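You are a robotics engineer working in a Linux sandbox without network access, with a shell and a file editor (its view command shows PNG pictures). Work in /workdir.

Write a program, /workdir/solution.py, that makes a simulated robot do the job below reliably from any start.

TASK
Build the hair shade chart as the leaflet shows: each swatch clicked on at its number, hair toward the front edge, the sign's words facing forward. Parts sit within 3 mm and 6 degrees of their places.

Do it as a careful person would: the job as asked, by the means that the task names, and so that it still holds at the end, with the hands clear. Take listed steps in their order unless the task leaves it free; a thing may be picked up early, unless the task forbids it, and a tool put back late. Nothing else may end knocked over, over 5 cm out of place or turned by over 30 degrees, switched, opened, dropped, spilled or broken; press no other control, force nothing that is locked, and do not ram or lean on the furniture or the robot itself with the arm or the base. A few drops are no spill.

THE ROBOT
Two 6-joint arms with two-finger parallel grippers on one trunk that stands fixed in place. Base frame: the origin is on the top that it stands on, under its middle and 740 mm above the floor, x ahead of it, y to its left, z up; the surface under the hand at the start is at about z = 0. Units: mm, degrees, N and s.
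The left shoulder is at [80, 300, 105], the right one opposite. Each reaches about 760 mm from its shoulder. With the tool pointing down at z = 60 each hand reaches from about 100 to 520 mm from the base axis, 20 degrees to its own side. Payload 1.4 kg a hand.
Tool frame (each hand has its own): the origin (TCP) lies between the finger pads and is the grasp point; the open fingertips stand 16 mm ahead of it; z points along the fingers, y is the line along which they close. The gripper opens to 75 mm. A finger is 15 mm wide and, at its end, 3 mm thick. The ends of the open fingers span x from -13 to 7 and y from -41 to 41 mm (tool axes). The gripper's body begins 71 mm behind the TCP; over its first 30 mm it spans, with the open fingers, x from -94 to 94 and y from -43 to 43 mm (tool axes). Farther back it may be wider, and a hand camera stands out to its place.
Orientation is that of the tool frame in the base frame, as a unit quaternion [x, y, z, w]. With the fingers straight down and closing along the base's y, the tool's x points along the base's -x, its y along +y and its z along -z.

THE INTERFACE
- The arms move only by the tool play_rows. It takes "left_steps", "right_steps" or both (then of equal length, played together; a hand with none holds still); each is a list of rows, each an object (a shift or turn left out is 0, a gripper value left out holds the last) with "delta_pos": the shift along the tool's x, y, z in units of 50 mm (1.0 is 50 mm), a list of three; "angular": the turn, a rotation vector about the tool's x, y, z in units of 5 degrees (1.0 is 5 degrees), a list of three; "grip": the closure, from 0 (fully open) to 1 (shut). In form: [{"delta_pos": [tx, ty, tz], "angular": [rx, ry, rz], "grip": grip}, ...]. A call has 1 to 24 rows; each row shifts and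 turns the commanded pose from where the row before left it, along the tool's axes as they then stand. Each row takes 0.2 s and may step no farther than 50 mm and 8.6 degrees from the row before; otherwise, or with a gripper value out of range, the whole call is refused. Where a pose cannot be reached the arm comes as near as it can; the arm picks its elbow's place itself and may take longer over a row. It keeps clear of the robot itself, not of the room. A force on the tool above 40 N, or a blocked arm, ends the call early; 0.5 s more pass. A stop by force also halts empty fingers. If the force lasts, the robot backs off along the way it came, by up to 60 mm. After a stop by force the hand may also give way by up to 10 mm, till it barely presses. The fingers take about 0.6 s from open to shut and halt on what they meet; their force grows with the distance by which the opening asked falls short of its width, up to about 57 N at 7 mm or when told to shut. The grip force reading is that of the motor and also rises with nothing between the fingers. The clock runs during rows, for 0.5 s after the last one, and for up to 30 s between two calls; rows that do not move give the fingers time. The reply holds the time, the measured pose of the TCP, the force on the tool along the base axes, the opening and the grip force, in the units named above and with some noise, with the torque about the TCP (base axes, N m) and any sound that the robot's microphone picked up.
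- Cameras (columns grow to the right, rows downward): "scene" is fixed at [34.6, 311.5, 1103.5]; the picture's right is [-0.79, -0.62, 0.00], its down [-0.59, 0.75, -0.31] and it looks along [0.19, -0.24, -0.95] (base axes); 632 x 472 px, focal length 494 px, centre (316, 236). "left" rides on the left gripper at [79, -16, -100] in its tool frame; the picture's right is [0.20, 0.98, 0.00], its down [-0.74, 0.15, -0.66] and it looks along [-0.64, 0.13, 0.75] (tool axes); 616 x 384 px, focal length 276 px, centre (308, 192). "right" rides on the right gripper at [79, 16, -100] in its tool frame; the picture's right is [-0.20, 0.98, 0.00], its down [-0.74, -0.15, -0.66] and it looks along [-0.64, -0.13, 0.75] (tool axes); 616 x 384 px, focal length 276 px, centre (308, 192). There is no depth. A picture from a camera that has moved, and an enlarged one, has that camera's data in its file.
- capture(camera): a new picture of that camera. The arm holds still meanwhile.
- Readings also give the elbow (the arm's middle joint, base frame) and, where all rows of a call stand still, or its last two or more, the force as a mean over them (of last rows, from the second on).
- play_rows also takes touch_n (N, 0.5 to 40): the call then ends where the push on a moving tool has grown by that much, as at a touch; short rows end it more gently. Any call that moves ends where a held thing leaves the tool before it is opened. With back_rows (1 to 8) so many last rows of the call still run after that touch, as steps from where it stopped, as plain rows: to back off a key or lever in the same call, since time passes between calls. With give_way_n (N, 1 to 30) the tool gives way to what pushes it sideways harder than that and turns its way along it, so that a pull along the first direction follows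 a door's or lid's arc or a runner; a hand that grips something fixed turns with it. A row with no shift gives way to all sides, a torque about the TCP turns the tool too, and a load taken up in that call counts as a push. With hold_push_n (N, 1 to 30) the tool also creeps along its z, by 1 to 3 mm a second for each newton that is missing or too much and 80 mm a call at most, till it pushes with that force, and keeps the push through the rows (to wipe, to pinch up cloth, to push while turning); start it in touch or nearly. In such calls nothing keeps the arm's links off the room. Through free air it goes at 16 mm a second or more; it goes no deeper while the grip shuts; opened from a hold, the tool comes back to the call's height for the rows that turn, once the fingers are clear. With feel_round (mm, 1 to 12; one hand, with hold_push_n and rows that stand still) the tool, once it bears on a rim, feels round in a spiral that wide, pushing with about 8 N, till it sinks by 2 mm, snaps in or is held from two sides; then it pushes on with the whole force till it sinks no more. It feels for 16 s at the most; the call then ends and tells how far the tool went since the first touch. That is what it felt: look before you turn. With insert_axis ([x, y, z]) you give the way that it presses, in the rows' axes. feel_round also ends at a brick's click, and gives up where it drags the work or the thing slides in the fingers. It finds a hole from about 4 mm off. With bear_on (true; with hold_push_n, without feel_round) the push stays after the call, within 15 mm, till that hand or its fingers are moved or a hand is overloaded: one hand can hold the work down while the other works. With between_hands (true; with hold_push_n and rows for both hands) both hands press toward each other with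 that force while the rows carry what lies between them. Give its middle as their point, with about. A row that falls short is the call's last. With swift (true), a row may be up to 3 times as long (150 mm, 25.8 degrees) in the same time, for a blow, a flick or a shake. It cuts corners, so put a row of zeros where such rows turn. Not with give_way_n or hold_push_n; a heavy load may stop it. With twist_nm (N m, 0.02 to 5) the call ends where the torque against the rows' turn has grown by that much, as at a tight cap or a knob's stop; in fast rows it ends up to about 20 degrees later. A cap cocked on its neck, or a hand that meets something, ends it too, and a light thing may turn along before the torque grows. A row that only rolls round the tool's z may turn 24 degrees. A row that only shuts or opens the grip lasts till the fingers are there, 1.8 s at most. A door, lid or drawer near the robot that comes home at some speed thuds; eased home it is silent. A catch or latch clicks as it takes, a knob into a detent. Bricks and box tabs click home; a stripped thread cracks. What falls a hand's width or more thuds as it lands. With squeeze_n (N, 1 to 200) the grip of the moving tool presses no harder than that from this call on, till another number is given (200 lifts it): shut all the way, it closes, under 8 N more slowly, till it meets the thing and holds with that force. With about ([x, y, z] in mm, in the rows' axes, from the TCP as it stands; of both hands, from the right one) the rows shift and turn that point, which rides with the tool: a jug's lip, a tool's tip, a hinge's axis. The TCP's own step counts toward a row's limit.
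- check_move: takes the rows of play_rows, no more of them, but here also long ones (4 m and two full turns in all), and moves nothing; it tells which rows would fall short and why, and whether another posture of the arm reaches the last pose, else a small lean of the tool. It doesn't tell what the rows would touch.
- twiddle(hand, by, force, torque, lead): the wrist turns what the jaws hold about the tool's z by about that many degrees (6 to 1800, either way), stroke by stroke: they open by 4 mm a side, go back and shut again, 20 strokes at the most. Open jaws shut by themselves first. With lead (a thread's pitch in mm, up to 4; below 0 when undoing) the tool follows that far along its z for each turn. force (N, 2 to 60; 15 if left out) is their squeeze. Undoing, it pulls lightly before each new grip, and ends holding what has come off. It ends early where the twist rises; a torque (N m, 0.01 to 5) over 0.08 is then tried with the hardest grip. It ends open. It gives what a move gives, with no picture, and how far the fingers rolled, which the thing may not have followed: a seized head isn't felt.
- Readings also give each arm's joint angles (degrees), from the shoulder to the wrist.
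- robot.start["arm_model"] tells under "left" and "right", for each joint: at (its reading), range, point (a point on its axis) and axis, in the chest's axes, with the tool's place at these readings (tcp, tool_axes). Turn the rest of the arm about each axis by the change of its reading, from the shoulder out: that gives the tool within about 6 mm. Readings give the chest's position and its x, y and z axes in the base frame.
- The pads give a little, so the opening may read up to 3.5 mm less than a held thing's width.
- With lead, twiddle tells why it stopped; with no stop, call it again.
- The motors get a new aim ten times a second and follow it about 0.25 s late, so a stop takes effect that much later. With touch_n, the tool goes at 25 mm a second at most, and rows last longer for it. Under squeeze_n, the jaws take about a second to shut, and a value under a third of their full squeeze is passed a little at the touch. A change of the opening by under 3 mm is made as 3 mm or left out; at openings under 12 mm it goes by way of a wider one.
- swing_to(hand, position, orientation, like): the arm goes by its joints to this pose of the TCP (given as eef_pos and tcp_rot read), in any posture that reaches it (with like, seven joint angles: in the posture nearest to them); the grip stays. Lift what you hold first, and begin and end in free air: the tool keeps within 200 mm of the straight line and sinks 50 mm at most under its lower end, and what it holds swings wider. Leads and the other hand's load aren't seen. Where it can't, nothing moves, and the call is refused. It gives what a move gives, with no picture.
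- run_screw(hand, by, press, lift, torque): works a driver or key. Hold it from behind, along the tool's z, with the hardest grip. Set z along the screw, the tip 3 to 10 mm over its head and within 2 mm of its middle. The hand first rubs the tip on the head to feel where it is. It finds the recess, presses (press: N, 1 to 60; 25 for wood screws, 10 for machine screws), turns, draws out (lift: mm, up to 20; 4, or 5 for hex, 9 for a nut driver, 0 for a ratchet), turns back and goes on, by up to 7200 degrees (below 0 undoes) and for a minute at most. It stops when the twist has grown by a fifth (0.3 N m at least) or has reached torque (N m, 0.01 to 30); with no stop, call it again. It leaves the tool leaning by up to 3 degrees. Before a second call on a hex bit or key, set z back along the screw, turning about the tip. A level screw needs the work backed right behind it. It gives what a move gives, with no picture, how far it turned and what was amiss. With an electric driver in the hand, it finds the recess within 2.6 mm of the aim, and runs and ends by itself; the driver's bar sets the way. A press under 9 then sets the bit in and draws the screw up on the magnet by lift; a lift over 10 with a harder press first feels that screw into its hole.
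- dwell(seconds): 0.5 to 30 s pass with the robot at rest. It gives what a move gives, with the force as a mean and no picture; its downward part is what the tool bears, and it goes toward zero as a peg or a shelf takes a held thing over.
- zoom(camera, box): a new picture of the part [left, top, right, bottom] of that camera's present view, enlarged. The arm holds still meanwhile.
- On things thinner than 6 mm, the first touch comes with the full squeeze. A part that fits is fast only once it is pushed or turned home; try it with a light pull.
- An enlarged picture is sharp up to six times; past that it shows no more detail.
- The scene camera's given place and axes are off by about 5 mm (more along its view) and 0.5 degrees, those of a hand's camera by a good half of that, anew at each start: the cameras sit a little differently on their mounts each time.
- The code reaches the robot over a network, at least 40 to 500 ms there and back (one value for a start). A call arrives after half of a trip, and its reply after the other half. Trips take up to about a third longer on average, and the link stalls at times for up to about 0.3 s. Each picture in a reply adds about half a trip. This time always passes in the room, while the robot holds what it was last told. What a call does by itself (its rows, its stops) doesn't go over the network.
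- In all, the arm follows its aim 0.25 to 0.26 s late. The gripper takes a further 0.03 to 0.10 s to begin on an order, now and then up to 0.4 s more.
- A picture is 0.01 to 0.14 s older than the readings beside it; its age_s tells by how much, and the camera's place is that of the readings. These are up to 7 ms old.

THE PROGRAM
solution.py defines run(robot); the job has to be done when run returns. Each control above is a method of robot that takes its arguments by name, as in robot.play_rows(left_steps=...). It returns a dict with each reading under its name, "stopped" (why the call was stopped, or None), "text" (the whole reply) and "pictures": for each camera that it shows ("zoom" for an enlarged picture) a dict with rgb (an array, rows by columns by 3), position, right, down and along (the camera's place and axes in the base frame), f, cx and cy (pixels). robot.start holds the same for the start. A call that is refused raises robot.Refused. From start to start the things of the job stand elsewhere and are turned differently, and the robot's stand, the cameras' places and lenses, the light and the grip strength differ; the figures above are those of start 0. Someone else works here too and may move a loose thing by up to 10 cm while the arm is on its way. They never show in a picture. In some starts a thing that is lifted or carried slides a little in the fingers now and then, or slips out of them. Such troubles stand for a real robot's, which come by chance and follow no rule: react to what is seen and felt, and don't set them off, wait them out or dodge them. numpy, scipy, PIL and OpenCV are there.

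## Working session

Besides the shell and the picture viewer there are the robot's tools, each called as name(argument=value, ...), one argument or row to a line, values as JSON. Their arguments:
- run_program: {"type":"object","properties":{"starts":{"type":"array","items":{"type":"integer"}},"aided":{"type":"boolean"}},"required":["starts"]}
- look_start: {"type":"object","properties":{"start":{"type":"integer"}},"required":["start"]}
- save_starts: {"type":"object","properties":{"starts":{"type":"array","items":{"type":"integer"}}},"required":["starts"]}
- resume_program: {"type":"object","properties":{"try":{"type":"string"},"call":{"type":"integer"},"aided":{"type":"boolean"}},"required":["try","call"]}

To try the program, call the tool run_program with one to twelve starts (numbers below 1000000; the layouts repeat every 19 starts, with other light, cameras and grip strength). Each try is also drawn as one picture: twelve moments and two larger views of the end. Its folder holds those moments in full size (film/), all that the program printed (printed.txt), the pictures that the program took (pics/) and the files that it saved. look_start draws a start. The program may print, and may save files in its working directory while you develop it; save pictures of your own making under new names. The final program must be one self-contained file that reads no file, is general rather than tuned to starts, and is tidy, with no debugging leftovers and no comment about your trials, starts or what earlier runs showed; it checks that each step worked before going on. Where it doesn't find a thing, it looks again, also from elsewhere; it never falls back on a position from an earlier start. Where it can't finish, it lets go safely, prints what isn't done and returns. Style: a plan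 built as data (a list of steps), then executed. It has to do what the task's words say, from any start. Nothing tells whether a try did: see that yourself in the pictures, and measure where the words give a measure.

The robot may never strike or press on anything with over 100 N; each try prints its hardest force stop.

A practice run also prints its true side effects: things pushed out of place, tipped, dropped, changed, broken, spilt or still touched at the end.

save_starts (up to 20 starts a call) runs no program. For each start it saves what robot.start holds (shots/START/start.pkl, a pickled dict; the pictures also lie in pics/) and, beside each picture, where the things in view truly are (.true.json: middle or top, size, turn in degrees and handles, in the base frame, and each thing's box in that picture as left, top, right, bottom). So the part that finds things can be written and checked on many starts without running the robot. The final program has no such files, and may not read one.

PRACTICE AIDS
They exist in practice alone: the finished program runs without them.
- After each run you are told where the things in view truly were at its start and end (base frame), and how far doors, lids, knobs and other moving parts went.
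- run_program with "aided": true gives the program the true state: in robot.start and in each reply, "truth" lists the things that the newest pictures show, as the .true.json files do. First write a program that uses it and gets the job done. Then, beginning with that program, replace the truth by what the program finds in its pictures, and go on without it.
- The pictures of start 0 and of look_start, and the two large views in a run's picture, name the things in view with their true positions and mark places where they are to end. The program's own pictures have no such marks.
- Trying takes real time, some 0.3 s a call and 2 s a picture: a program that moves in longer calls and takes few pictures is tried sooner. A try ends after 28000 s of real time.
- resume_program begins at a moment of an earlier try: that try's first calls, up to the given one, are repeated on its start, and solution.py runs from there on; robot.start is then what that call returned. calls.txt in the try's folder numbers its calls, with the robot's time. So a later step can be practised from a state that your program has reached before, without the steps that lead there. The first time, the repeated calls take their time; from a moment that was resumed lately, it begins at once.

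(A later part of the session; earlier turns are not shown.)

```bash
cd /workdir && cat src/d_parts.py src/b_shapes.py; cp -r src /tmp/src_017; mkdir -p keep; cp -r src keep/src_017
```

```text
# ---------------------------------------------------------------- the things of the job


def ink(text):
    """Unpacks the darkness (0 to 3) of a print, row by row."""
    return np.frombuffer(zlib.decompress(base64.b64decode(text)), np.uint8).astype(float)


NUMBER_INK = ink(
    "eNrNWO2S4yAMQ+b93/kC/pIN+XE7t712ZrdJXMBYlmwyxo8+APja7yAyJZ7L+sCu55T40SQDcsQz4JnJLaMaxtWwroohHRlvI/A2Ajqf+/hsam9t"
    "ecX7mNvLbeAN6vUOxTbhJXDjsx9CioCyHZ5ArZDM3BPBsbEF4+EIgqNg//ZNjt7fdgdGmQ1rGloDPtX2b7pb+8eia2x45tSNVXfZS91gBSGA+jgi"
    "LygRODu9EppJWRlR0J1LMuoJQ9m5ZzsRLHmwL5AZMAtT2u3FgFytGjKr9JmQi56Oz3V6tW4idfY+wikgviDfw6i/hdZzOBGFg4kURsW2BE5DtAZQ"
    "6tvfya9tmM3gI+QwrGVtZmWw4bP9MSc1yZLn4HB/edw7oxCMoupjeYXgCsD6n4ZxUKuP0AFuoDVsPYyQPoNZFIKcOw2kolHmiGo0FUZKnxu8FK2p"
    "e40q0if4GqguhEYjPVOo6vycmexc7rhklNInxAJOhqCHqCFrUfKGqpeHHb1HcdlGUlCsm0AYBgGFusHkX+faf2RdLZZ5syVjynmjGhM6HzJUy5JV"
    "BLkVsqgOC5A55exeUEoGG6aQeFEFaoUsa5b4CG9Q0l3zyh+Gi55Jlxp1TelPat9FB0ujJ1uYIojc4oaSyZHtg/pmEAZlRAHnQolCHLNciK5skfFi"
    "MOmjIsXShzJtlb4K1KebCYaGLlCEGnzu4SAio1yLiQRdACom4A6baGCPIr7ElfWspEM5oBGeRQxuz03j0DrDEIpQCU5Yko/ZKIVsj1vR+H3pE0ka"
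    "gQ9LsUWkdMGZMzX4xRBfVsFLx9GQtkAldUY3iFwMNpXXGYzea6OvoVkSvaiUbkmx0hNHrGZrY5QUbYrzOzgBtEh9/5BuobU+mk7KGeG21uVLGUXl"
    "R7hKJFR8LGotYXv9cfZ2lWntwFSGtDXOQ5z5PAW9f1R1pREi49DgqkDZo57B/gdQnfLaZI1OjZnU+0xUUhTwzG0Gc5Px47JU8TPmZP9SWkN600Cd"
    "yLBXDaeBT7e0OPBisBxUpdbjVklea86p3wHyBIGfU+oP+4sNdg==").reshape(12, -1)
SIGN_INK = ink(
    "eNq1UwGOwzAIw+b/f74Yk1u6rGt3uqFKSRNsDIGIUwMRl8bV6RUC4PAZdoI5Dc4Dgi8CM3EgHuGvibmKxE6s6zpcuHiDeOAY76Toeifm55XYpCCQ"
    "iof+C/2vYrB4Yu6CBQpXEJkMPIseJVbu9bH0Z8KMVSZ6ndfhDAVi1RZGYFet4FWz9h2K/TozmB6XpuqMCjQWvXz5pNx2YnRz0I4lONpdx1rD9F3Q"
    "kbw9K7K/Ay9gASLObHWuhBKkEVRSmY9+qINynluh1yID/bxOhTYrFrGHZzmtgcou7dHwJNlxvAKPURG+m6L6ASsm4GznDQ79etWpedf1I8OdMfmL"
    "8YvEX6nEPqE3EBsD8A8yfjvqB21vA0w=")

# The leaflet's chart, back row first: the strip's place, its rail's colour and, from the left, each shade's
# number, dot colour and hair colour. Colours are shares of white.
CHART = {
    "natural": (64, (.60, .47, .43), [
        ("1.0", (.24, .23, .24), (.10, .09, .09)), ("4.0", (.39, .30, .27), (.19, .13, .10)),
        ("7.0", (.88, .73, .51), (.61, .46, .30)), ("10.0", (1.0, .98, .92), (.82, .77, .66))]),
    "warm": (-20, (1.0, .66, .43), [
        ("5.6", (.76, .29, .28), (.37, .08, .07)), ("6.4", (.98, .52, .32), (.70, .30, .16)),
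        ("8.3", (1.0, .85, .41), (.70, .49, .19)), ("9.5", (1.0, .78, .85), (.80, .48, .56))]),
    "fashion": (-104, (.58, .43, .80), [
        ("V2", (.48, .31, .79), (.21, .10, .38)), ("B1", (.30, .40, .91), (.16, .24, .58)),
        ("T3", (.31, .78, .80), (.11, .44, .45)), ("S1", (.82, .84, .88), (.42, .43, .46))]),
}
COLUMNS = (78, 26, -26, -78)
WHITE, INK, GOLD, GREEN, WOOD = (.95, .95, .95), "ink", "gold", (.34, .45, .37), (.80, .70, .52)
SLATE, SOOT, PURPLE = (.40, .40, .41), (.30, .27, .27), (.22, .14, .38)
UP, BELOW, FRONT = (0, 0, 1), (0, 0, -1), (-1, 0, 0)
BASE_TOP, PLATE, PEG_X, SOCKET_X, SOCKET_Y, SLOT_FOOT = 16, 4.2, 13, 127.8, 100, 16
UNSEEN = -0.3
PINS = [(row[0] - 4, y) for row in CHART.values() for y in (-109, 109)]


def facing(points, normal):
    return np.c_[points, np.tile(normal, (len(points), 1))]


def coat(box, inset=2.5, step=9):
    """Points with their normals on all faces of a box."""
    box, faces = np.reshape(box, (3, 2)), []
    spans = [np.linspace(lo + inset, hi - inset, max(2, round((hi - lo) / step))) for lo, hi in box]
    for a, side in itertools.product(range(3), range(2)):
        faces.append(facing(grid(*spans[:a], [box[a, side]], *spans[a + 1:]), (2 * side - 1) * np.eye(3)[a]))
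    return np.vstack(faces)


class Entry:
    """One stage of fitting a part: it is aimed at the first pose on the base, coming from some way in front of it,
    and is then led through the others.

    The probes are points of the part. They are aimed within some millimetres in x and y, and the part has gone in
    if they end less than `under` above their final height. If not, the stage is tried again with the next nudge,
    which is given along the fingers' faces and across them.
    """

    RING = np.array([(0, 0), (0, 0), (1, 0), (-1, 0), (0, 1), (0, -1), (2, 0), (-2, 0)])
    LINE = np.outer([0, 0, 1, -1, 0.5, -0.5, 2, -2, 1.5, -1.5, 3, -3, 4, -4], (0, 1))

    def __init__(self, poses, probes, within, under, nudges, in_front=0):
        self.poses, self.probes, self.within, self.under = np.array(poses), probes, within, under
        self.nudges, self.in_front = nudges, in_front


class Thing:
    """Something on the table, with its pose T once it has been found.

    paint: (colour, points with normals). stances: the ways it can lie, of which the first `usual` are likely.
    proof: the score of a sighting that leaves no doubt. evidence: how far its last sighting went beyond that.
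    mirages: where it seemed to be but was not. blunders: the moves with it that went wrong.
    rests: the ways it may be set down. pinches: (point, closing axis, width, cost). seat: its place on the base.
    skews: the angles by which the fingers may lean off its faces, which come square as they shut.
    """

    stances = rests = [np.eye(3)]
    pinches, skews, seat, clicks, small = (), [0], None, False, False
    swivel, usual, proof, grip_step, rest_fee = 180, 1, 1.1, 7.5, 1

    def __init__(self, name):
        self.name, self.blunders, self.mirages = name, [], []
        self.clicked = self.stuck = False
        self.lose()

    def lose(self):
        self.T, self.evidence, self.clues, self.seated = None, UNSEEN, [], False

    def marks(self, view, T):
        """How well the fine detail agrees with a pose: above 0 for, below 0 against."""
        return 0.0

    def twins(self):
        """The motions that leave its outer form as it is."""
        return [np.eye(4)]

    def seen_at(self, sighting):
        """Takes a new pose, turned the way that the fine detail in the last few views speaks for."""
        T, self.evidence = sighting.T, sighting.evidence
        clues = [(sighting.view, T)] + self.clues[:3]
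        twin = max(self.twins(), key=lambda twin: sum(0.6 ** age * self.marks(v, P @ twin) for age, (v, P) in enumerate(clues)))
        self.T, self.clues = T @ twin, [(v, P @ twin) for v, P in clues]


class Base(Thing):
    swivel = 40
    shape = Shape([block(0, 0, 296, 260, 0, 14), block(0, 0, 292, 256, 14, BASE_TOP)]
                  + [wall for s in (-1, 1) for wall in frame_of(SOCKET_X, s * SOCKET_Y, 26.6, 26.6, 3.9, BASE_TOP, 28)],
                  [(x, y, z, r) for x, y in PINS for z, r in ((29, 2.6), (27.3, 4), (BASE_TOP, 4))],
                  [block(x, y, 6, 6, BASE_TOP, 28.8) for x, y in PINS], bevel=0.2)
    paint = [(SLATE, facing(grid(np.linspace(-141, 141, 8), np.linspace(-123, 123, 8), [BASE_TOP]), UP))]


class Tray(Thing):
    swivel, proof = 40, 0.95
    shape = Shape([block(0, 0, 320, 270, 0, 6)], lines=[(grid([-154, 154], [-129, 129], [6])[[0, 1, 3, 2, 0]], UP)])
    paint = [(colour, facing(np.r_[grid([-x, x], np.linspace(-y, y, 7), [6]), grid(np.linspace(-x, x, 9), [-y, y], [6])], UP))
             for colour, x, y in ((GREEN, 148, 123), (WOOD, 157, 132))]


class Leaflet(Thing):
    """Its frame lies in the leaning sheet, at the middle of the lower edge."""

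    swivel, stances, proof = 10, [Ry(-60)], 0.85
    shape = Shape([(0, 302.4, -210.5, 210.5, -1, 0)], soft=[(0, 300, -205, 205, -3, -1)], bevel=0.1,
                  lines=[(grid([x], [-201, 201], [0]), UP) for x in (7.7, 95.3, 183, 270.6)]
                  + [(grid([x, 270], [y], [0]), UP) for x, y in ((8, 201.5), (8, 100.7), (95, 0), (95, -100.7), (8, -201.5))])
    paint = [(SOOT, facing(np.r_[grid([25, 45, 65], [10, 40, -110, -140], [0]), grid([205, 225], [140, 160], [0])], UP)),
             (SLATE, facing(grid([125, 205], [50, -50, -151], [0]), UP)),
             (WHITE, facing(np.r_[grid([15, 45, 70], [-192, -70, -35, 80, 105]), grid([286], [-30, -80, -130, -190])] @ np.eye(2, 3), UP))]


class Strip(Thing):
    shape = Shape([block(0, 0, 80, 240, 0, PLATE), (24.2, 40, -120, 120, PLATE, 20)]
                  + [block(PEG_X, y, 10, 10, PLATE, 11.2) for y in COLUMNS],
                  [(-4, y, PLATE, 4.5) for y in (-109, 109)] + [(-19, y, PLATE + 0.1, 9) for y in COLUMNS], bevel=0.75)
    pinches = [((32.1, y, 12.5), 0, 15.8, abs(y) / 150) for y in (0, -52, 52)] + [((PEG_X, y, 12.5), 1, 10, 5) for y in (-26, 26)]
    middle, skews = np.array([14, 0, 6]), [0, -7, 7, -14, 14]

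    def __init__(self, row):
        super().__init__(row + " strip")
        x, rail, shades = CHART[row]
        self.seat = shift(x, 0, BASE_TOP)
        self.entries = [Entry([shift(z=z) @ self.seat for z in (16.5, -5)], grid([-4], [-109, 109], [0]), 1, 5, 1.6 * Entry.RING)]
        self.paint = ([(rail, facing(grid([29, 36], [-113, -52, 0, 52, 113], [20]), UP)),
                       (WHITE, facing(grid([-34, -10], [-97, -52, 0, 52, 97], [PLATE]), UP))]
                      + [(dot, facing(grid([-23, -15], [y - 4, y + 4], [PLATE]), UP)) for y, (_, dot, _) in zip(COLUMNS, shades)])


class Swatch(Thing):
    clicks, small, proof = True, True, 1.5
    stances = [np.eye(3), Rx(90), Rx(-90), Rx(180), Ry(90)]
    rests = [np.eye(3), Ry(90)]
    shape = Shape([block(0, 0, 19, 22, 0, 17)], soft=[(-40, -16, -11, 11, 0, 11), (-16, -9, -8, 8, 0, 11), (-48, -40, -7, 7, 0, 5)],
                  lines=[(grid([-5.2, 5.2], [-5.2, 5.2], [0])[[0, 1, 3, 2, 0]], BELOW)],
                  tube=[(-50, 4.9, 2.6, 3), (-46, 7, 3.7, 3.3), (-40, 9.4, 4.5, 3.9), (-34, 11.1, 5, 4.8), (-28, 11.6, 5.4, 5.5),
                        (-20, 10.8, 5.6, 5.9), (-15, 9.3, 5.1, 6.3), (-10, 6.9, 4.4, 6.8)], step=1.5, bevel=0.7)
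    pinches = [((-1, 0, 9.5), 1, 22, 0), ((-4, 0, 9.5), 1, 22, 0.02), ((0, 0, 8.5), 2, 17, 0), ((-28, 0, 6.5), 1, 22, 3)]
    middle = np.array([-12, 0, 8])

    def __init__(self, row, column):
        x, _, shades = CHART[row]
        number, _, hair = shades[column]
        super().__init__("swatch " + number)
        self.seat = shift(x + PEG_X, COLUMNS[column], BASE_TOP + PLATE)
        self.entries = [Entry([shift(z=z) @ self.seat for z in (10.5, -7)], np.zeros((1, 3)), 0.8, 2.5, 1.4 * Entry.RING, 4)]
        self.number = NUMBER_INK[4 * list(CHART).index(row) + column]
        self.paint = [(hair, coat((-44, -15, -7, 7, 2, 9))), (INK, facing(grid([0], [-3, 0, 3], [17]), UP)),
                      (WHITE, coat(self.shape.boxes[0], 2))]

    def marks(self, view, T):
        label, underside = grid(np.linspace(6, -6, 17), np.linspace(9, -9, 25), [17]), grid(*[np.linspace(-7.5, 7.5, 5)] * 2, [0])
        return view.reads(T, label, UP, self.number) + 0.6 * view.reads(T, underside, BELOW, 1.0 * (np.abs(underside).max(1) < 5))


class Post(Thing):
    """Its slot opens toward its own -y. It goes in leaning: one corner dips into the socket and is drawn to its walls."""

    stances, usual, proof, small = [np.eye(3), Ry(90), Ry(20)], 2, 1.5, True
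    rests = [np.eye(3)] + [Ry(90) @ Rz(turn) for turn in (0, 90, 180, 270)]
    shape = Shape([block(0, 0, 18, 18, 0, 70)], step=1.5, bevel=0.7)
    paint = [(GOLD, coat(shape.boxes[0]))]
    pinches = [((0, 0, z), axis, 18, (54 - z) / 150) for z in (54, 40, 16) for axis in (0, 1)]
    middle = np.array([0, 0, 35])

    def __init__(self, name, side):
        super().__init__(name)
        socket, facing_in = shift(SOCKET_X, side * SOCKET_Y, BASE_TOP), pose(Rz(90 - 90 * side))
        self.seat = socket @ facing_in
        way = [socket @ shift(-out, side * out, z) @ turned_about((-9, 9 * side, 0), Ry(-lean) @ Rx(-side * lean)) @ facing_in
               for out, z, lean in ((-3, 15, 6), (-3, 8, 6), (5, 6, 6), (5, 3, 5), (3, 1, 1), (0, -5, 0))]
        self.entries = [Entry(way, np.zeros((1, 3)), 1.3, 4, 1.6 * Entry.RING)]

    def twins(self):
        return [turned_about(self.middle, Rx(flip) @ Rz(turn)) for flip in (0, 180) for turn in (0, 90, 180, 270)]

    def marks(self, view, T):
        side = view.contrast(T, grid([0], [-9], np.linspace(22, 64, 8)), (0, -1, 0), (5.8, 0, 0))
        foot = view.contrast(T, grid([0], [-9], [4, 7, 10]), (0, -1, 0), (5.8, 0, 0))
        end = view.contrast(T, grid([-1, 1], [-7, -5], [70]), UP, (5.8, 0, 0))
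        return 0.5 * side + 0.5 * end - 0.5 * max(foot, 0)


class Sign(Thing):
    """It goes in one corner at a time, the right one first."""

    grip_step, rest_fee = 3.75, 5
    seat = shift(SOCKET_X, 0, BASE_TOP + SLOT_FOOT)
    stances = [np.eye(3), Ry(90), Ry(-90)]
    shape = Shape([block(0, 0, 4, 192, 0, 62)], lines=[([(-2, -95, 9), (-2, 95, 9)], FRONT)], bevel=0.3)
    paint = [(PURPLE, facing(grid([-2], [-90, -50, -25, 0, 25, 50, 90], [5]), FRONT)),
             (INK, facing(grid([-2], np.linspace(-75, 75, 11), [33]), FRONT)),
             (WHITE, np.vstack([facing(grid([2 * s], np.linspace(-90, 90, 7), [18, 57]), (s, 0, 0)) for s in (-1, 1)]))]
    pinches = [((0, y, 52), 0, 4, abs(y) / 150) for y in range(-70, 71, 10)]
    middle = np.array([0, 0, 31])

    def __init__(self, name):
        super().__init__(name)
        right, left = corners = grid([0], [-96, 96], [0])
        way = [self.seat @ shift(0, y, z) @ turned_about(right, Rx(roll))
               for y, z, roll in ((2, 57.5, 5), (2, 45, 5), (-2, 44, 4), (-2, 41, 1), (0, 30, 0), (0, -4, 0))]
        self.entries = [Entry(way[:2], [right], (0.5, 1.2), 50, 0.9 * Entry.LINE),
                        Entry(way[2:4], [left], (0.5, 1.2), 50, 0.9 * Entry.LINE),
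                        Entry(way[4:], corners, 2, 4, 1.5 * Entry.RING)]

    def marks(self, view, T):
        return view.reads(T, grid([-2], np.linspace(52, 18, 18), np.linspace(88, -88, 89))[:, [0, 2, 1]], FRONT, SIGN_INK)

# ---------------------------------------------------------------- shapes of the parts
# A part's frame has x toward the chart's back, y to its left and z up from its underside.


class Shape:
    """Boxes (x0, x1, y0, y1, z0, z1) and level circles (x, y, z, r), with points on their edges.

    Lines are (points, the way they face). Soft boxes hide and obstruct like the others but have no edges to look for.
    A tube runs along x through oval sections (x, half width, half height, z). It is less exact than the rest:
    an edge's direction is longer than 1 by the millimetres that the edge may be off.
    """

    def __init__(self, boxes, circles=(), soft=(), lines=(), tube=(), step=3.0, bevel=0.6):
        self.boxes = np.array(list(boxes) + list(soft), float).reshape(-1, 3, 2)
        self.lo, self.hi = self.boxes[:, :, 0].min(0), self.boxes[:, :, 1].max(0)
        self.corners = grid(*np.c_[self.lo, self.hi])
        eye, rows = np.eye(3), []
        for box in self.boxes[:len(boxes)]:
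            for a, i, j in itertools.product(range(3), range(2), range(2)):
                b, c = (a + 1) % 3, (a + 2) % 3
                lo, hi = box[a, 0] + 1.2, box[a, 1] - 1.2
                count = max(1, round(min((hi - lo) / step, 9 * np.sqrt(abs(hi - lo)) / step)))
                for s in lo + (hi - lo) * (np.arange(count) + 0.5) / count:
                    point = s * eye[a] + box[b, i] * eye[b] + box[c, j] * eye[c]
                    n1, n2 = (2 * i - 1) * eye[b], (2 * j - 1) * eye[c]
                    full = [self.holds(point + 0.2 * d, len(boxes)) for d in (n1 - n2, n2 - n1, n1 + n2)]
                    if not any(full):
                        rows.append(np.r_[point - bevel * (n1 + n2), eye[a], n1, n2, bevel])
                    elif full[2] and full[0] != full[1]:
                        rows.append(np.r_[point, eye[a], -n1 if full[0] else n1, -n2 if full[1] else n2, 0])
        for x, y, z, r in circles:
            for a in np.linspace(0, 2 * np.pi, max(12, round(6 * r / step)), endpoint=False):
                c, s = np.cos(a), np.sin(a)
                rows.append(np.r_[x + r * c, y + r * s, z, -s, c, 0, eye[2], eye[2], 0])
        for points, facing in lines:
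            points = np.array(points, float)
            way = np.r_[0, np.cumsum(norm(np.diff(points, axis=0)))]
            for s in np.arange(step / 2, way[-1], step):
                a, b = (np.array([np.interp(s + d, way, axis) for axis in points.T]) for d in (-0.3, 0.3))
                rows.append(np.r_[(a + b) / 2, unit(b - a), facing, facing, 0])
        self.skin = np.zeros((0, 1, 9))
        if tube:
            stations, *sizes = np.transpose(tube)
            x, a = np.meshgrid(np.arange(stations[0], stations[-1], 1.6 * step), np.radians(np.arange(0, 360, 6)), indexing="ij")
            wide, high, z = (np.interp(x, stations, size) for size in sizes)
            P = np.stack([x, wide * np.cos(a), z + high * np.sin(a)], -1)
            along, across = np.gradient(P, axis=(0, 1))
            self.skin = np.concatenate([P, 2.4 * unit(along), np.cross(along, across)], -1)
            rows += [np.r_[stations[0] - 1, y, z[0, 0] + high[0, 0] / 2, 2.4 * eye[1], eye[2], -eye[0], 0] for y in np.arange(-4, 4.1, 1)]
        self.edges = np.array(rows).reshape(-1, 13)

    def holds(self, point, count):
        boxes = self.boxes[:count]
        return bool(((point > boxes[:, :, 0]) & (point < boxes[:, :, 1])).all(1).any())

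    def outline(self, eye):
        """The edges that face an eye, in the shape's frame: points, directions, and points just clear of them."""
        P, D, N1, N2, r = np.split(self.edges, [3, 6, 9, 12], axis=1)
        ray = unit(eye - P)
        f1, f2 = (ray * N1).sum(1), (ray * N2).sum(1)
        mid, side = unit(N1 + N2), unit(np.cross(ray, D))
        side *= np.sign((side * mid).sum(1))[:, None]
        crease = np.minimum(f1, f2) > 0
        P = P + r * np.where(crease[:, None], mid, side)
        seen = np.where(crease, np.minimum(f1, f2) > 0.08, np.maximum(f1, f2) > 0)
        slant = ((eye - self.skin[..., :3]) * self.skin[..., 6:]).sum(-1)
        rim = self.skin[slant * np.roll(slant, 1, 1) < 0]
        rim[:, 6:] = rim[:, :3] + 18 * unit(eye - rim[:, :3])
        return np.hsplit(np.vstack([np.c_[P, D, P + 0.9 * mid][seen], rim]), 3)

    def hides(self, eye, P, grow=0.0):
        """Which points lie behind or within the shape, seen from an eye."""
        d = eye - P
        d = 1 / np.where(np.abs(d) < 1e-9, 1e-9, d)[:, None]
        a = (self.boxes[:, :, 0] - grow - P[:, None]) * d
        b = (self.boxes[:, :, 1] + grow - P[:, None]) * d
        near, far = np.minimum(a, b).max(2), np.maximum(a, b).min(2)
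        return ((near < far) & (far > 0) & (near < 1)).any(1)

    def distance(self, P):
        """Signed distance of points to the shape."""
        d = np.maximum(self.boxes[:, :, 0] - P[:, None], P[:, None] - self.boxes[:, :, 1])
        return (norm(np.maximum(d, 0)) + np.minimum(d.max(2), 0)).min(1)


def block(x, y, dx, dy, z0, z1):
    return (x - dx / 2, x + dx / 2, y - dy / 2, y + dy / 2, z0, z1)


def frame_of(x, y, dx, dy, wall, z0, z1):
    """The four walls of a rectangular rim."""
    return ([block(x + s * (dx - wall) / 2, y, wall, dy, z0, z1) for s in (-1, 1)]
            + [block(x, y + s * (dy - wall) / 2, dx - 2 * wall, wall, z0, z1) for s in (-1, 1)])
```

```bash
cd /workdir && cat dev/wrap.py; cat dev/x1.py; cat dev/x4.py; ls runs/017_start32 | head -30; ls runs/017_start32 | wc -l
```

```text
# ---- development harness
import os, pickle, time, traceback, glob, io
np.set_printoptions(precision=2, suppress=True, linewidth=200)
_S = dict(n=0, t=0, t0=time.time(), out=None)
def note(*a):
    if _S['out'] is None: _S['out'] = open('out.txt', 'w')
    _S['out'].write('%d %.0f ' % (_S['n'], _S['t']) + ' '.join(' '.join(str(x).split()) if isinstance(x, np.ndarray) else str(x) for x in a) + '\n'); _S['out'].flush()
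def called(name, arguments, reply):
    _S['n'] += 1; _S['t'] = reply.get('t', _S['t'])
    extra = {k: v for k, v in reply.items() if not k.startswith(('left', 'right', 'chest', 'stopped in', 'stops so')) and k not in ('t', 'text', 'pictures') and v}
    if extra and (name not in ('capture', 'zoom') or 'heard' in extra): note('   !!', extra)
    with open('log.pkl', 'ab') as f: pickle.dump((_S['n'], name, arguments, {k: v for k, v in reply.items() if k != 'pictures'}), f)
def snap(tag, v, parts, more=()):
    im = v.rgb.copy()
    for ps, bl, col in ((parts, more, (0, 255, 0)), (more, (), (255, 0, 255))):
        if ps:
            uv = v.project(v.outline(ps, bl)[0])
            for u in uv[v.shows(uv)]: cv2.circle(im, tuple(int(x) for x in np.rint(u * 16)), 8, col, -1, cv2.LINE_AA, 4)
    cv2.imwrite('s%04d_%s.jpg' % (_S['n'], tag), im[:, :, ::-1])
def record(kind, eyes, view, thing, arm=None):
    with open('sights.pkl', 'ab') as f: pickle.dump(dict(kind=kind, n=_S['n'], VT=view.T, covered=cv2.imencode('.png', view.covered)[1], name=thing.name, world={t.name: (t.T, t.seated) for t in eyes.world.things}, tool=arm and arm.tool, first=arm and arm.first_hold), f)
def spy(arm, tag):
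    if _S.get('spy'):
        Q = app(inv(arm.mount), PINCH + (0, 0, 6)); c = np.round(Q[:2] / Q[2] * 276 + (308, 192)); arm.link.call('zoom', camera=arm.hand, box=np.r_[c - (102.5, 64), c + (102.5, 64)].tolist())
        with open('spy.pkl', 'ab') as f: pickle.dump(dict(tag=tag, n=_S['n'], name=arm.held.name, hand=arm.hand, mount=arm.mount, tool=arm.tool, hold=arm.hold, first=arm.first_hold, width=arm.width), f)
class _P(pickle.Pickler):
    def persistent_id(s, o):
        if o is _S.get('robot', _S): return 'robot'
        if isinstance(o, type) and globals().get(o.__name__) is o and o.__name__ != 'Rotation': return o.__name__
class _U(pickle.Unpickler):
    def persistent_load(s, k): return _S.get('robot') if k == 'robot' else globals()[k]
def checkpoint(b, tag):
    note('== CHECKPOINT', tag, 'real %.0f cpu %.0f' % (time.time() - _S['t0'], time.process_time()))
    sc = b.eyes.scene
    if sc is not None and not os.path.exists('scene.pkl'):
        c = copy.copy(sc); c.soft = None; c._edge_maps = None; c._likeness = {}; c.rgb = cv2.imencode('.jpg', sc.rgb, [1, 97])[1]; _P(open('scene.pkl', 'wb')).dump(c)
    b.eyes.scene = None
    for t in b.world.things:
        if t.seated or not isinstance(t, Post): t.clues = []
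        for v, _ in t.clues: v._edge_maps = None; v._likeness = {}
    with open('c%04d.pkl' % _S['n'], 'wb') as f: _P(f).dump(b)
    b.eyes.scene = sc
def restore(d, n):
    b = _U(open('%s/c%04d.pkl' % (d, n), 'rb')).load()
    c = b.eyes.scene = _U(open(d + '/scene.pkl', 'rb')).load(); c.rgb = cv2.imdecode(c.rgb, 1); c.soft = cv2.GaussianBlur(c.rgb.astype(np.float32), (0, 0), 0.7)
    return b
cv2.setNumThreads(1)
_run = run
def run(robot):
    _S['robot']=robot
    try: _run(robot)
    except Exception: note(traceback.format_exc()); raise
_run = run
def run(robot):
    _S['robot']=robot
    try: _run(robot)
    except Exception: note(traceback.format_exc()); raise
_S['spy']=True
c0034.pkl
c0050.pkl
c0066.pkl
c0104.pkl
c0117.pkl
c0137.pkl
c0150.pkl
c0170.pkl
c0182.pkl
c0261.pkl
c0360.pkl
c0399.pkl
c0440.pkl
c0460.pkl
c0472.pkl
c0495.pkl
c0515.pkl
c0551.pkl
c0560.pkl
c0599.pkl
c0611.pkl
c0630.pkl
c0650.pkl
c0689.pkl
c0703.pkl
c0722.pkl
c0743.pkl
c0774.pkl
c0811.pkl
c0814.pkl
177
```

```bash
cd /workdir && cat src/c_view.py src/e_find.py
```

```text
# ---------------------------------------------------------------- pictures and edge fitting


def tones(rgb):
    """Lightness and two colour differences, on a log scale."""
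    return np.log(rgb + 0.08) @ np.float32([[1 / 3, 1, 0], [1 / 3, -1, -1], [1 / 3, 0, 1]])


class View:
    """One picture with its camera's pose T and a mask of what the robot itself covers."""

    BINS = 8

    def __init__(self, pic):
        self.rgb = np.ascontiguousarray(pic["rgb"], np.uint8)
        self.f, self.c = float(pic["f"]), np.array([pic["cx"], pic["cy"]], float) - 0.5
        U, _, V = np.linalg.svd(np.c_[pic["right"], pic["down"], pic["along"]])
        self.T = pose(U @ V, pic["position"])
        self.size = np.array(self.rgb.shape[1::-1])
        self.covered = np.zeros(self.rgb.shape[:2], np.uint8)
        self.soft = cv2.GaussianBlur(self.rgb.astype(np.float32), (0, 0), 0.7)
        bright = self.soft[::4, ::4].reshape(-1, 3)
        bright = bright[(bright.min(1) > 0.8 * bright.max(1)) & (bright.min(1) > 60) & (bright.max(1) < 250)]
        cast = np.median(bright / bright.mean(1, keepdims=True), 0) if len(bright) else np.ones(3)
        self.white = (cast * np.clip(np.percentile(self.soft[::4, ::4].min(2), 97), 180, 245)).astype(np.float32)
        self._edge_maps, self._likeness = None, {}

    def around(self, P, border=40):
        """The part of this view that shows some points."""
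        uv = self.project(P)
        u0, v0 = np.clip(uv.min(0) - border, 0, self.size - 20).astype(int)
        u1, v1 = np.clip(uv.max(0) + border, (u0 + 20, v0 + 20), self.size).astype(int)
        part = copy.copy(self)
        part.rgb, part.soft, part.covered = (a[v0:v1, u0:u1].copy() for a in (self.rgb, self.soft, self.covered))
        part.c, part.size = self.c - (u0, v0), np.array([u1 - u0, v1 - v0])
        part._edge_maps, part._likeness = None, {}
        return part

    def without(self, parts, grow=0):
        """This view with some (shape, pose) pairs masked."""
        rest = copy.copy(self)
        rest.covered = self.covered.copy()
        for shape, T in parts:
            for box in shape.boxes:
                rest.cover(app(T, grid(*box)), grow)
        return rest

    def project(self, P):
        Q = app(inv(self.T), P)
        return Q[..., :2] / np.maximum(Q[..., 2:], 5) * self.f + self.c

    def onto(self, uv, z):
        """Where pixels meet the level plane at height z."""
        uv = (np.asarray(uv, float) - self.c) / self.f
        d = np.concatenate([uv, np.ones_like(uv[..., :1])], -1) @ self.T[:3, :3].T
        return self.T[:3, 3] + d * (z - self.T[2, 3]) / d[..., 2:]

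    def shows(self, uv, border=3):
        inside = ((uv > border) & (uv < self.size - 1 - border)).all(-1)
        ij = np.clip(np.rint(uv), 0, self.size - 1).astype(int)
        return inside & (self.covered[ij[..., 1], ij[..., 0]] == 0)

    def cover(self, P, grow=3):
        """Masks the convex hull of some points."""
        if app(inv(self.T), P)[:, 2].max() > 0:
            hull = cv2.convexHull(np.clip(self.project(P), -2e4, 2e4).astype(np.int32))
            cv2.fillConvexPoly(self.covered, hull, 1)
            cv2.polylines(self.covered, [hull], True, 1, max(1, int(2 * grow)))

    def colours(self, uv, image=None):
        image = self.soft if image is None else image
        flat = np.clip(uv, -1e4, 1e4).astype(np.float32).reshape(-1, 2)
        count = len(flat)
        flat = np.resize(flat, (count // 1000 + 1, 1000, 2))
        out = cv2.remap(image, flat, None, cv2.INTER_LINEAR, borderMode=cv2.BORDER_REPLICATE)
        return out.reshape((-1,) + image.shape[2:])[:count].reshape(uv.shape[:-1] + image.shape[2:])

    def likeness(self, colour, scale):
        """How much each pixel looks like a colour, from 0 to 255. The scale is in pixels a millimetre.

        The colour of a small thing counts for less where it fills a wide area.
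        """
        if colour not in self._likeness:
            like = self.inkiness(scale) if colour == INK else cv2.GaussianBlur(self.tint(colour), (0, 0), 1.2 * scale)
            if colour not in (INK, GOLD, WHITE, SLATE, GREEN):
                like *= np.minimum(1, 1.15 - cv2.blur(like, (int(70 * scale) + 1,) * 2))
            self._likeness[colour] = np.uint8(255 * like)
        return self._likeness[colour]

    def inkiness(self, scale):
        """How much fine dark print on a light ground there is round each pixel."""
        grey = (self.soft / self.white).max(2)
        stroke, patch = (cv2.getStructuringElement(cv2.MORPH_ELLIPSE, (2 * int(r * scale) + 3,) * 2) for r in (1.8, 5.5))
        paper = cv2.morphologyEx(grey, cv2.MORPH_CLOSE, stroke)
        broad = cv2.morphologyEx(paper, cv2.MORPH_OPEN, patch) > 0.6
        return np.minimum(1, 12 * cv2.GaussianBlur(np.maximum(paper - grey - 0.03, 0) * broad, (0, 0), 2.5 * scale))

    def tint(self, colour):
        """How near each pixel is to a colour. Gold mirrors its surroundings, so only its hue counts."""
        if "tones" not in self._likeness:
            self._likeness["tones"] = tones(self.soft / self.white)
        seen = self._likeness["tones"]
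        if colour == GOLD:
            red, yellow = seen[..., 1], -seen[..., 2]
            return np.clip((yellow - 0.05 - 1.3 * np.abs(red - 0.25 * yellow + 0.03)) / 0.13, 0, 1)
        light, a, b = tones(np.float32(colour))
        strength, hue = np.hypot(a, b), np.degrees(np.arctan2(b, a))
        spread = (0.3 + 0.15 * min(strength, 1), 0.06 + 0.36 * strength, 0.05 + 0.15 * strength)
        miss = (seen - np.float32([light, a, b])) @ np.float32(Rx(hue) / spread)
        return 1 / (1 + np.einsum("ijk,ijk->ij", miss, miss) / 6) ** 3

    def faces(self, T, points, normal):
        """How well (0 to 1) some points on a face of a part can be seen."""
        slant = unit(app(inv(T), self.T[:3, 3]) - points.mean(0)) @ normal
        return np.clip(4 * slant - 0.4, 0, 1) * self.shows(self.project(app(T, points))).mean()

    def reads(self, T, points, normal, darkness):
        """How well a face shows a print."""
        uv, weight = self.project(app(T, points)), self.faces(T, points, normal)
        seen = self.shows(uv)
        if weight < 0.2:
            return 0.0
        grey, darkness = self.colours(uv[seen]).mean(1), darkness[seen]
        return weight * (unit(grey.mean() - grey) @ unit(darkness - darkness.mean()) - 0.3)

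    def contrast(self, T, points, normal, aside):
        """How well some points of a face stand out from those on both sides of them."""
        mid, left, right = (np.log(self.colours(self.project(app(T, points + s * np.array(aside)))) + 15) for s in (0, 1, -1))
        step = np.median(np.minimum(norm(mid - left), norm(mid - right)) - 0.5 * norm(left - right))
        return self.faces(T, points, normal) * (np.clip(step / 0.5, 0, 1) - 0.3)

    def edge_maps(self):
        """For each direction, every pixel's distance to the nearest edge of that direction, in quarter pixels."""
        if self._edge_maps is None:
            image = 12 * np.sqrt(cv2.GaussianBlur(self.soft, (0, 0), 0.9) + 12)
            gx, gy = cv2.Sobel(image, cv2.CV_32F, 1, 0), cv2.Sobel(image, cv2.CV_32F, 0, 1)
            best = (gx ** 2 + gy ** 2).argmax(2)[..., None]
            gx, gy = (np.take_along_axis(g, best, 2)[..., 0] for g in (gx, gy))
            thin = cv2.Canny((8 * gx).astype(np.int16), (8 * gy).astype(np.int16), 90, 170, L2gradient=True) > 0
            angle = np.arctan2(gy, gx) / np.pi * self.BINS
            half = self.BINS / 2
            blank = (np.uint8(~(thin & (np.abs((angle - k + half) % self.BINS - half) < 1.1))) for k in range(self.BINS))
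            self._edge_maps = np.stack([cv2.convertScaleAbs(cv2.distanceTransform(b, cv2.DIST_L2, 3), alpha=4) for b in blank])
        return self._edge_maps

    def edge_gaps(self, uv, normal):
        """How far each pixel is from an edge that runs across its normal."""
        bins = np.rint(np.arctan2(normal[..., 1], normal[..., 0]) / np.pi * self.BINS).astype(int) % self.BINS
        ij = np.clip(np.rint(uv), 0, self.size - 1).astype(int)
        return self.edge_maps()[bins, ij[..., 1], ij[..., 0]] / 4

    def outline(self, parts, blockers=()):
        """Edge points and directions of (shape, pose) pairs that nothing hides."""
        eye, found = self.T[:3, 3], []
        for shape, T in parts:
            P, D, Q = shape.outline(app(inv(T), eye))
            found.append(np.c_[app(T, P), D @ T[:3, :3].T, app(T, Q)])
        E = np.vstack(found)
        E = E[(np.abs(self.project(E[:, :3]) - self.size / 2) < self.size / 2 + 60).all(1)]
        for group, grow in ((parts, 0.0), (blockers, 1.5)):
            for shape, T in group:
                E = E[~shape.hides(app(inv(T), eye), app(inv(T), E[:, 6:]), grow)]
        return E[:, :3], E[:, 3:6]

    def normals(self, P, D):
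        uv = self.project(P)
        along = unit(self.project(P + 0.1 * D) - uv)
        return uv, along[..., ::-1] * [-1, 1]

    def crossings(self, uv, normal, reach):
        """Offsets and strengths (0 to 1) of the edges met along each point's normal."""
        steps = np.arange(-reach - 2, reach + 3.0)
        along = normal[:, ::-1] * [1, -1]
        at = (uv[:, None, None] + steps[:, None, None] * normal[:, None, None]
              + np.array([-1.5, 0, 1.5])[:, None] * along[:, None, None])
        profile = self.colours(at).mean(2)
        slope = norm(profile[:, 2:] - profile[:, :-2])
        a, b, c = slope[:, :-2], slope[:, 1:-1], slope[:, 2:]
        peak = (b > a) & (b >= c)
        offset = steps[2:-2] + np.where(peak, 0.5 * (a - c) / np.minimum(a - 2 * b + c, -1e-6), 0)
        level = b ** 2 / (profile[:, 2:-2].mean(2) + 12)
        return offset, peak * (level > 0.25) * level / (level + 1.5)


class Fit:
    """How far some parts must be moved (a world motion) to lie on the edges of the pictures."""

    def __init__(self, move, twist, score, count, cov):
        self.move, self.twist, self.score, self.count, self.cov = move, twist, score, count, cov


def refine(views, outlines, frame, sigma, twist, widths=(4.0, 2.5, 1.5, 1.0, 0.8)):
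    """Draws outlines onto edges. The twist is taken in the frame and held near zero by sigma."""
    prior, back = np.diag(1 / np.maximum(sigma, 1e-3) ** 2), inv(frame)
    twist, H, hits, count = np.array(twist, float), prior, 0.0, 0
    for width in widths:
        move, rows = frame @ from_twist(twist) @ back, []
        centre = app(move, frame[:3, 3])
        for view, (P, D) in zip(views, outlines):
            P = app(move, P)
            uv, normal = view.normals(P, D @ move[:3, :3].T)
            ok = view.shows(uv)
            if ok.sum() < 4:
                continue
            P, uv, normal = P[ok], uv[ok], normal[ok]
            Q = app(inv(view.T), P)
            pull = np.c_[normal, -(normal * Q[:, :2]).sum(1) / Q[:, 2]] * view.f / Q[:, 2:] @ view.T[:3, :3].T
            J = np.c_[pull @ frame[:3, :3], np.radians(np.cross(P - centre, pull) @ frame[:3, :3])]
            rows.append((J, np.maximum(width, (norm(D[ok]) - 1) * view.f / Q[:, 2]), *view.crossings(uv, normal, int(2.5 * width + 2))))
        if not rows:
            return Fit(np.eye(4), np.zeros(6), 0.0, 0, np.linalg.inv(prior))
        J, slack, offset, strength = (np.concatenate(column) for column in zip(*rows))
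        step, index = np.zeros(6), np.arange(len(J))
        for _ in range(4):
            miss = offset - (J @ step)[:, None]
            weight = strength * np.exp(-0.5 * (miss / slack[:, None]) ** 2)
            pick = weight.argmax(1)
            w = weight[index, pick] / (1.5 * slack) ** 2
            H = J.T @ (J * w[:, None]) + prior
            step = np.linalg.solve(H, J.T @ (w * offset[index, pick]) - prior @ twist)
        twist += step
        hits, count = weight[index, pick].sum(), len(J)
    return Fit(frame @ from_twist(twist) @ back, twist, hits / max(count, 1), count, np.linalg.inv(H))


def fit(views, parts, frame, sigma, blockers=(), tries=1500, keep=6):
    """Searches the motions that sigma allows for the one that best lays the parts on the edges."""
    sigma, back = np.array(sigma, float), inv(frame)
    outlines = [view.outline(parts, blockers) for view in views]
    rng = np.random.default_rng(0)
    probes = []
    for view, (P, D) in zip(views, outlines):
        uv, normal = view.normals(P, D)
        some = rng.permutation(np.flatnonzero(view.shows(uv)))[:160]
        probes.append((view, app(back, P[some]), normal[some]))

    def rate(twists, width):
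        turns = Rotation.from_rotvec(twists[:, 3:], degrees=True).as_matrix()
        total = np.zeros(len(twists))
        for view, P, normal in probes:
            uv = view.project(app(frame, P @ turns.transpose(0, 2, 1) + twists[:, None, :3]))
            total += np.where(view.shows(uv), np.maximum(0, 1 - view.edge_gaps(uv, normal) / width), 0.2).sum(1)
        return total

    seeds = [np.zeros(6)]
    if tries:
        twists = rng.normal(size=(tries, 6)) * sigma
        twists = twists[np.argsort(-rate(twists, 10))[:3 * keep]]
        for spread, width in ((0.4, 8), (0.25, 6), (0.15, 4)):
            brood = twists[:, None] + spread * sigma * rng.normal(size=(len(twists), 30, 6))
            brood[:, 0] = twists
            marks = rate(brood.reshape(-1, 6), width).reshape(len(twists), -1)
            twists = brood[np.arange(len(twists)), marks.argmax(1)][np.argsort(-marks.max(1))]
        seeds += list(twists[:keep])
    fits = [refine(views, outlines, frame, sigma, seed) for seed in seeds]
    most = max(f.count for f in fits)
    best = max(fits, key=lambda f: (f.score * f.count + 0.25 * (most - f.count)) / max(most, 1)
               - 0.002 * ((f.twist / np.maximum(sigma, 1e-3)) ** 2).sum())
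    moved = [(shape, best.move @ T) for shape, T in parts]
    outlines = [(app(inv(best.move), P), D @ best.move[:3, :3])
                for P, D in (view.outline(moved, blockers) for view in views)]
    return refine(views, outlines, frame, sigma, best.twist, (2.0, 1.2, 0.8, 0.8))


def stitch(whole, tiles, scale):
    """Joins enlarged pictures of one camera into a single large one, in the tones of the whole picture."""
    height, width = (int(n * scale) for n in whole["rgb"].shape[:2])
    coarse = cv2.resize(np.asarray(whole["rgb"], np.uint8), (width, height), interpolation=cv2.INTER_CUBIC)
    out = dict(whole, rgb=coarse.copy(), f=whole["f"] * scale, cx=whole["cx"] * scale, cy=whole["cy"] * scale)
    for pic in tiles:
        k = out["f"] / pic["f"]
        M = np.array([[k, 0, out["cx"] - 0.5 - k * (pic["cx"] - 3.5)], [0, k, out["cy"] - 0.5 - k * (pic["cy"] - 3.5)]])
        rgb = np.asarray(pic["rgb"], np.uint8)[3:-3, 3:-3]
        same = cv2.warpAffine(coarse, M, rgb.shape[1::-1], flags=cv2.WARP_INVERSE_MAP, borderMode=cv2.BORDER_REPLICATE)
        wanted, found = (cv2.blur(cv2.blur(np.float32(image), (81, 81)), (81, 81)) + 1 for image in (same, rgb))
        cv2.warpAffine(np.uint8(np.clip(rgb * wanted / found, 0, 255)), M, (width, height), out["rgb"], borderMode=cv2.BORDER_TRANSPARENT)
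    return out



# ---------------------------------------------------------------- finding things

TABLE = np.array([[70, -600], [660, 680]])


class Relief:
    """The height of the table and of some (shape, pose) pairs on it, in cells of a millimetre."""

    ORIGIN, SIZE = np.array([-100, -700]), np.array([900, 1450])

    def __init__(self, parts):
        heights = np.zeros(self.SIZE, np.float32)
        for shape, T in parts:
            for box in shape.boxes:
                corners = app(T, grid(*box))
                cells = corners[:, :2] - self.ORIGIN
                lo = np.clip(cells.min(0), 0, self.SIZE - 1).astype(int)
                hi = np.clip(cells.max(0) + 2, lo + 1, self.SIZE).astype(int)
                mask = np.zeros(hi - lo, np.uint8)
                cv2.fillConvexPoly(mask, cv2.convexHull(np.rint(cells - lo)[:, ::-1].astype(np.int32)), 1)
                x, y = np.ogrid[lo[0]:hi[0], lo[1]:hi[1]]
                top = np.full(mask.shape, corners[:, 2].max())
                for n in (T[:3, :3] * np.sign(T[2, :3])).T[np.abs(T[2, :3]) > 0.3]:
                    top = np.minimum(top, ((corners @ n).max() - n[:2] @ self.ORIGIN - n[0] * x - n[1] * y) / n[2])
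                heights[x, y] = np.maximum(heights[x, y], top * mask)
        self.maps = {0: (10 * heights).astype(np.int16)}

    def under(self, P, margin=0):
        """The greatest height within a margin of each point."""
        if margin not in self.maps:
            self.maps[margin] = cv2.dilate(self.maps[0], cv2.getStructuringElement(cv2.MORPH_ELLIPSE, (2 * margin + 1,) * 2))
        ij = np.clip(P[..., :2] - self.ORIGIN + 0.5, 0, self.SIZE - 1).astype(int)
        return self.maps[margin][ij[..., 0], ij[..., 1]] / 10

    def clearance(self, P, margin):
        return (P[..., 2] - self.under(P, margin)).min(-1)


def rested(thing, T, floor, eye):
    """The poses in which a level thing, seen from an eye, may be at rest on what lies under it: level, or tipped over an edge."""
    centre = app(T, thing.middle)
    P = app(T, grid(*np.linspace(thing.shape.lo + 1e-3, thing.shape.hi - 1e-3, 9).T))
    P = P[P[:, 2] < P[:, 2].min() + 0.1]
    ground = floor.under(centre[:2] + 0.92 * (P[:, :2] - centre[:2]))
    planes = [(z, 0, 0) for z in (ground.max(), *floor.under(centre[:2] + grid([-5, 5], [-5, 5])))]
    if np.ptp(ground) > 1:
        planes.append(linprog([1, 0, 0], -np.c_[np.ones(len(P)), P[:, :2] - centre[:2]], -ground,
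                              bounds=[(None, None)] + [(-0.4, 0.4)] * 2).x)
    foot, ray = np.r_[centre[:2], P[0, 2]], (eye - centre) / (eye - centre)[2]
    return [shift(*(z - foot[2]) * ray) @ turned_about(foot, rotv([dy, -dx, 0])) @ T
            for z, dx, dy in np.unique(np.round(planes, 3), axis=0)]


def is_borne(thing, T, floor):
    """Whether a thing neither sinks into what lies under it nor hangs in the air."""
    P = app(T, np.vstack([coat(box, 0, 5)[:, :3] for box in thing.shape.boxes]))
    inward = 2 * unit((P.mean(0) - P) * (1, 1, 0))
    return floor.clearance(P + inward, 0) > -3 and floor.clearance(P, 1) < 3


def paint_scores(view, thing, R, p):
    """How well the colours of a picture agree with each of many poses."""
    scale = view.f / norm(p.mean(0) - view.T[:3, 3])
    toward = (unit(view.T[:3, 3] - p)[:, None] @ R)[:, 0]
    total = 0
    for colour, points in thing.paint:
        uv = view.project(points[:, :3] @ R.transpose(0, 2, 1) + p[:, None])
        like = np.where(view.shows(uv, 0), view.colours(uv, view.likeness(colour, scale)) / 255, 0.25)
        weight = np.maximum(toward @ points[:, 3:].T, 0) * np.maximum(R[:, 2] @ points[:, 3:].T, 0.35)
        total += np.sqrt(((like * weight).sum(1) + 0.004) / (weight.sum(1) + 0.01))
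    return (total / len(thing.paint)) ** 2


def edge_scores(view, shape, R, p, slack):
    """How near to edges of the picture a shape's own come in each of many poses. The slack is in millimetres."""
    P, D, N1, N2, _ = np.split(np.random.default_rng(0).permutation(shape.edges)[:70], [3, 6, 9, 12], axis=1)
    uv, ahead = (view.project(Q @ R.transpose(0, 2, 1) + p[:, None]) for Q in (P, P + D))
    toward = (unit(view.T[:3, 3] - p)[:, None] @ R)[:, 0]
    width = 1.5 + slack * view.f / norm(view.T[:3, 3] - p)[:, None]
    near = np.maximum(0, 1 - view.edge_gaps(uv, (ahead - uv)[..., ::-1] * [-1, 1]) / width)
    weight = np.maximum(toward @ N1.T, toward @ N2.T) > 0
    return (np.where(view.shows(uv), near, 0.15) * weight).sum(1) / (weight.sum(1) + 1)


def guesses(view, thing, area, stance, floor, keep):
    """Level poses within an area at which the picture has a thing's colours and edges, the best first."""
    rng = np.random.default_rng(0)
    lift, centre = -(thing.shape.corners @ stance[2]).min(), thing.shape.boxes[0].mean(1)
    reach = norm(thing.shape.hi - thing.shape.lo) / 2
    stride = 2 + 0.08 * reach

    def poses(X):
        R = Rotation.from_rotvec(np.outer(X[:, 2], UP), degrees=True).as_matrix() @ stance
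        return R, np.c_[X[:, :2] - (R @ centre)[:, :2], lift + floor.under(X)]

    def best_apart(X, scores, count):
        kept = []
        for _ in range(count):
            kept.append(X[scores.argmax()])
            dx, dy, turn = (X - kept[-1]).T
            away = np.hypot(dx, dy)
            scores = scores - 0.015 * (away < reach) - 3 * ((away < 1.5 * stride) & (np.cos(np.radians(turn)) > 0.94))
        return np.array(kept)

    def proposals(colour, points, count):
        chance = (view.colours(spots, view.likeness(colour, scale)) / 255) ** 4 * view.shows(spots) + 1e-15
        uv = spots[rng.choice(len(spots), count, p=chance / chance.sum())]
        X = np.c_[view.onto(uv, 15)[:, :2], rng.uniform(-1, 1, count) * thing.swivel]
        R, p = poses(X)
        point = (R @ points[rng.integers(len(points), size=count), :3, None])[:, :, 0] + p
        X[:, :2] = np.clip(X[:, :2] + (view.onto(uv, point[:, 2:]) - point)[:, :2], *area)
        return X

    spots = view.project(np.c_[rng.uniform(*area, (100000, 2)), np.full(100000, 15)])
    scale = view.f / norm(np.r_[area.mean(0), 0] - view.T[:3, 3])
    X = np.vstack([proposals(colour, points, 8000 // len(thing.paint[:2])) for colour, points in thing.paint[:2]])
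    scores = paint_scores(view, thing, *poses(X))
    for spread, parents in ((1, 16), (0.6, 12), (0.4, 6), (0.25, 3), (0.12, 2)):
        X = best_apart(X, scores, parents * keep)
        noise = rng.normal(size=(len(X), 40, 3)) * (stride, stride, np.degrees(stride / reach))
        X = np.vstack([X, (X[:, None] + spread * noise).reshape(-1, 3)])
        R, p = poses(X)
        scores = paint_scores(view, thing, R, p) + edge_scores(view, thing.shape, R, p, 0.6 * spread * stride)
    return [pose(R, p) for R, p in zip(*poses(best_apart(X, scores, keep)))]


class Sighting:
    """A thing's pose as fitted to a view, with the evidence of colours, edges and fine detail."""

    def __init__(self, view, thing, T, sigma, blockers=(), axes=None, tries=300):
        border = 3 * max(sigma[:3]) * view.f / norm(T[:3, 3] - view.T[:3, 3]) + 15
        self.view = view.around(app(T, thing.shape.corners), border)
        frame = pose(None, app(T, thing.shape.boxes[0].mean(1))) if axes is None else axes
        self.fit = fit([self.view], [(thing.shape, T)], frame, sigma, blockers, tries, 3)
        self.T, self.edges = self.fit.move @ T, self.fit.score
        self.paint, self.marks = self.looks_like(thing)
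        self.score = self.paint + self.edges + 0.5 * self.marks
        self.evidence = self.score - thing.proof - 0.15 * sum(norm(app(self.T, thing.middle) - p) < 9 for p in thing.mirages)

    def looks_like(self, thing):
        return (paint_scores(self.view, thing, self.T[None, :3, :3], self.T[None, :3, 3])[0],
                max(thing.marks(self.view, self.T @ twin) for twin in thing.twins()))


def search(view, thing, area, floor, blockers=(), keep=6):
    """The likeliest sighting of a thing within an area."""
    found, loose = [], 1.5 + 0.012 * norm(thing.shape.hi - thing.shape.lo)

    def consider(T, sigma, tries=300, doubt=0.0):
        seen = Sighting(view, thing, T, sigma, blockers, tries=tries)
        seen.evidence -= doubt + (0.15 if thing.pinches and not is_borne(thing, seen.T, floor) else 0)
        found.append(seen)
        found.sort(key=lambda seen: -seen.evidence)

    for tried, stance in enumerate(thing.stances, 1):
        for guess in guesses(view, thing, area, stance, floor, keep):
            for T in rested(thing, guess, floor, view.T[:3, 3]) if thing.pinches else [guess]:
                consider(T, (loose, loose, 0, 0, 0, 18 / loose))
            if found[0].evidence > 0.35:
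                break
        if tried >= thing.usual and found[0].evidence > 0.25:
            return found[0]
    for T in [seen.T for seen in found[:3]] + [thing.T] if thing.pinches else ():
        if T is not None:
            consider(T, (3, 3, 2, *[24 / loose] * 3), 2000, 0.1)
    return found[0]
```

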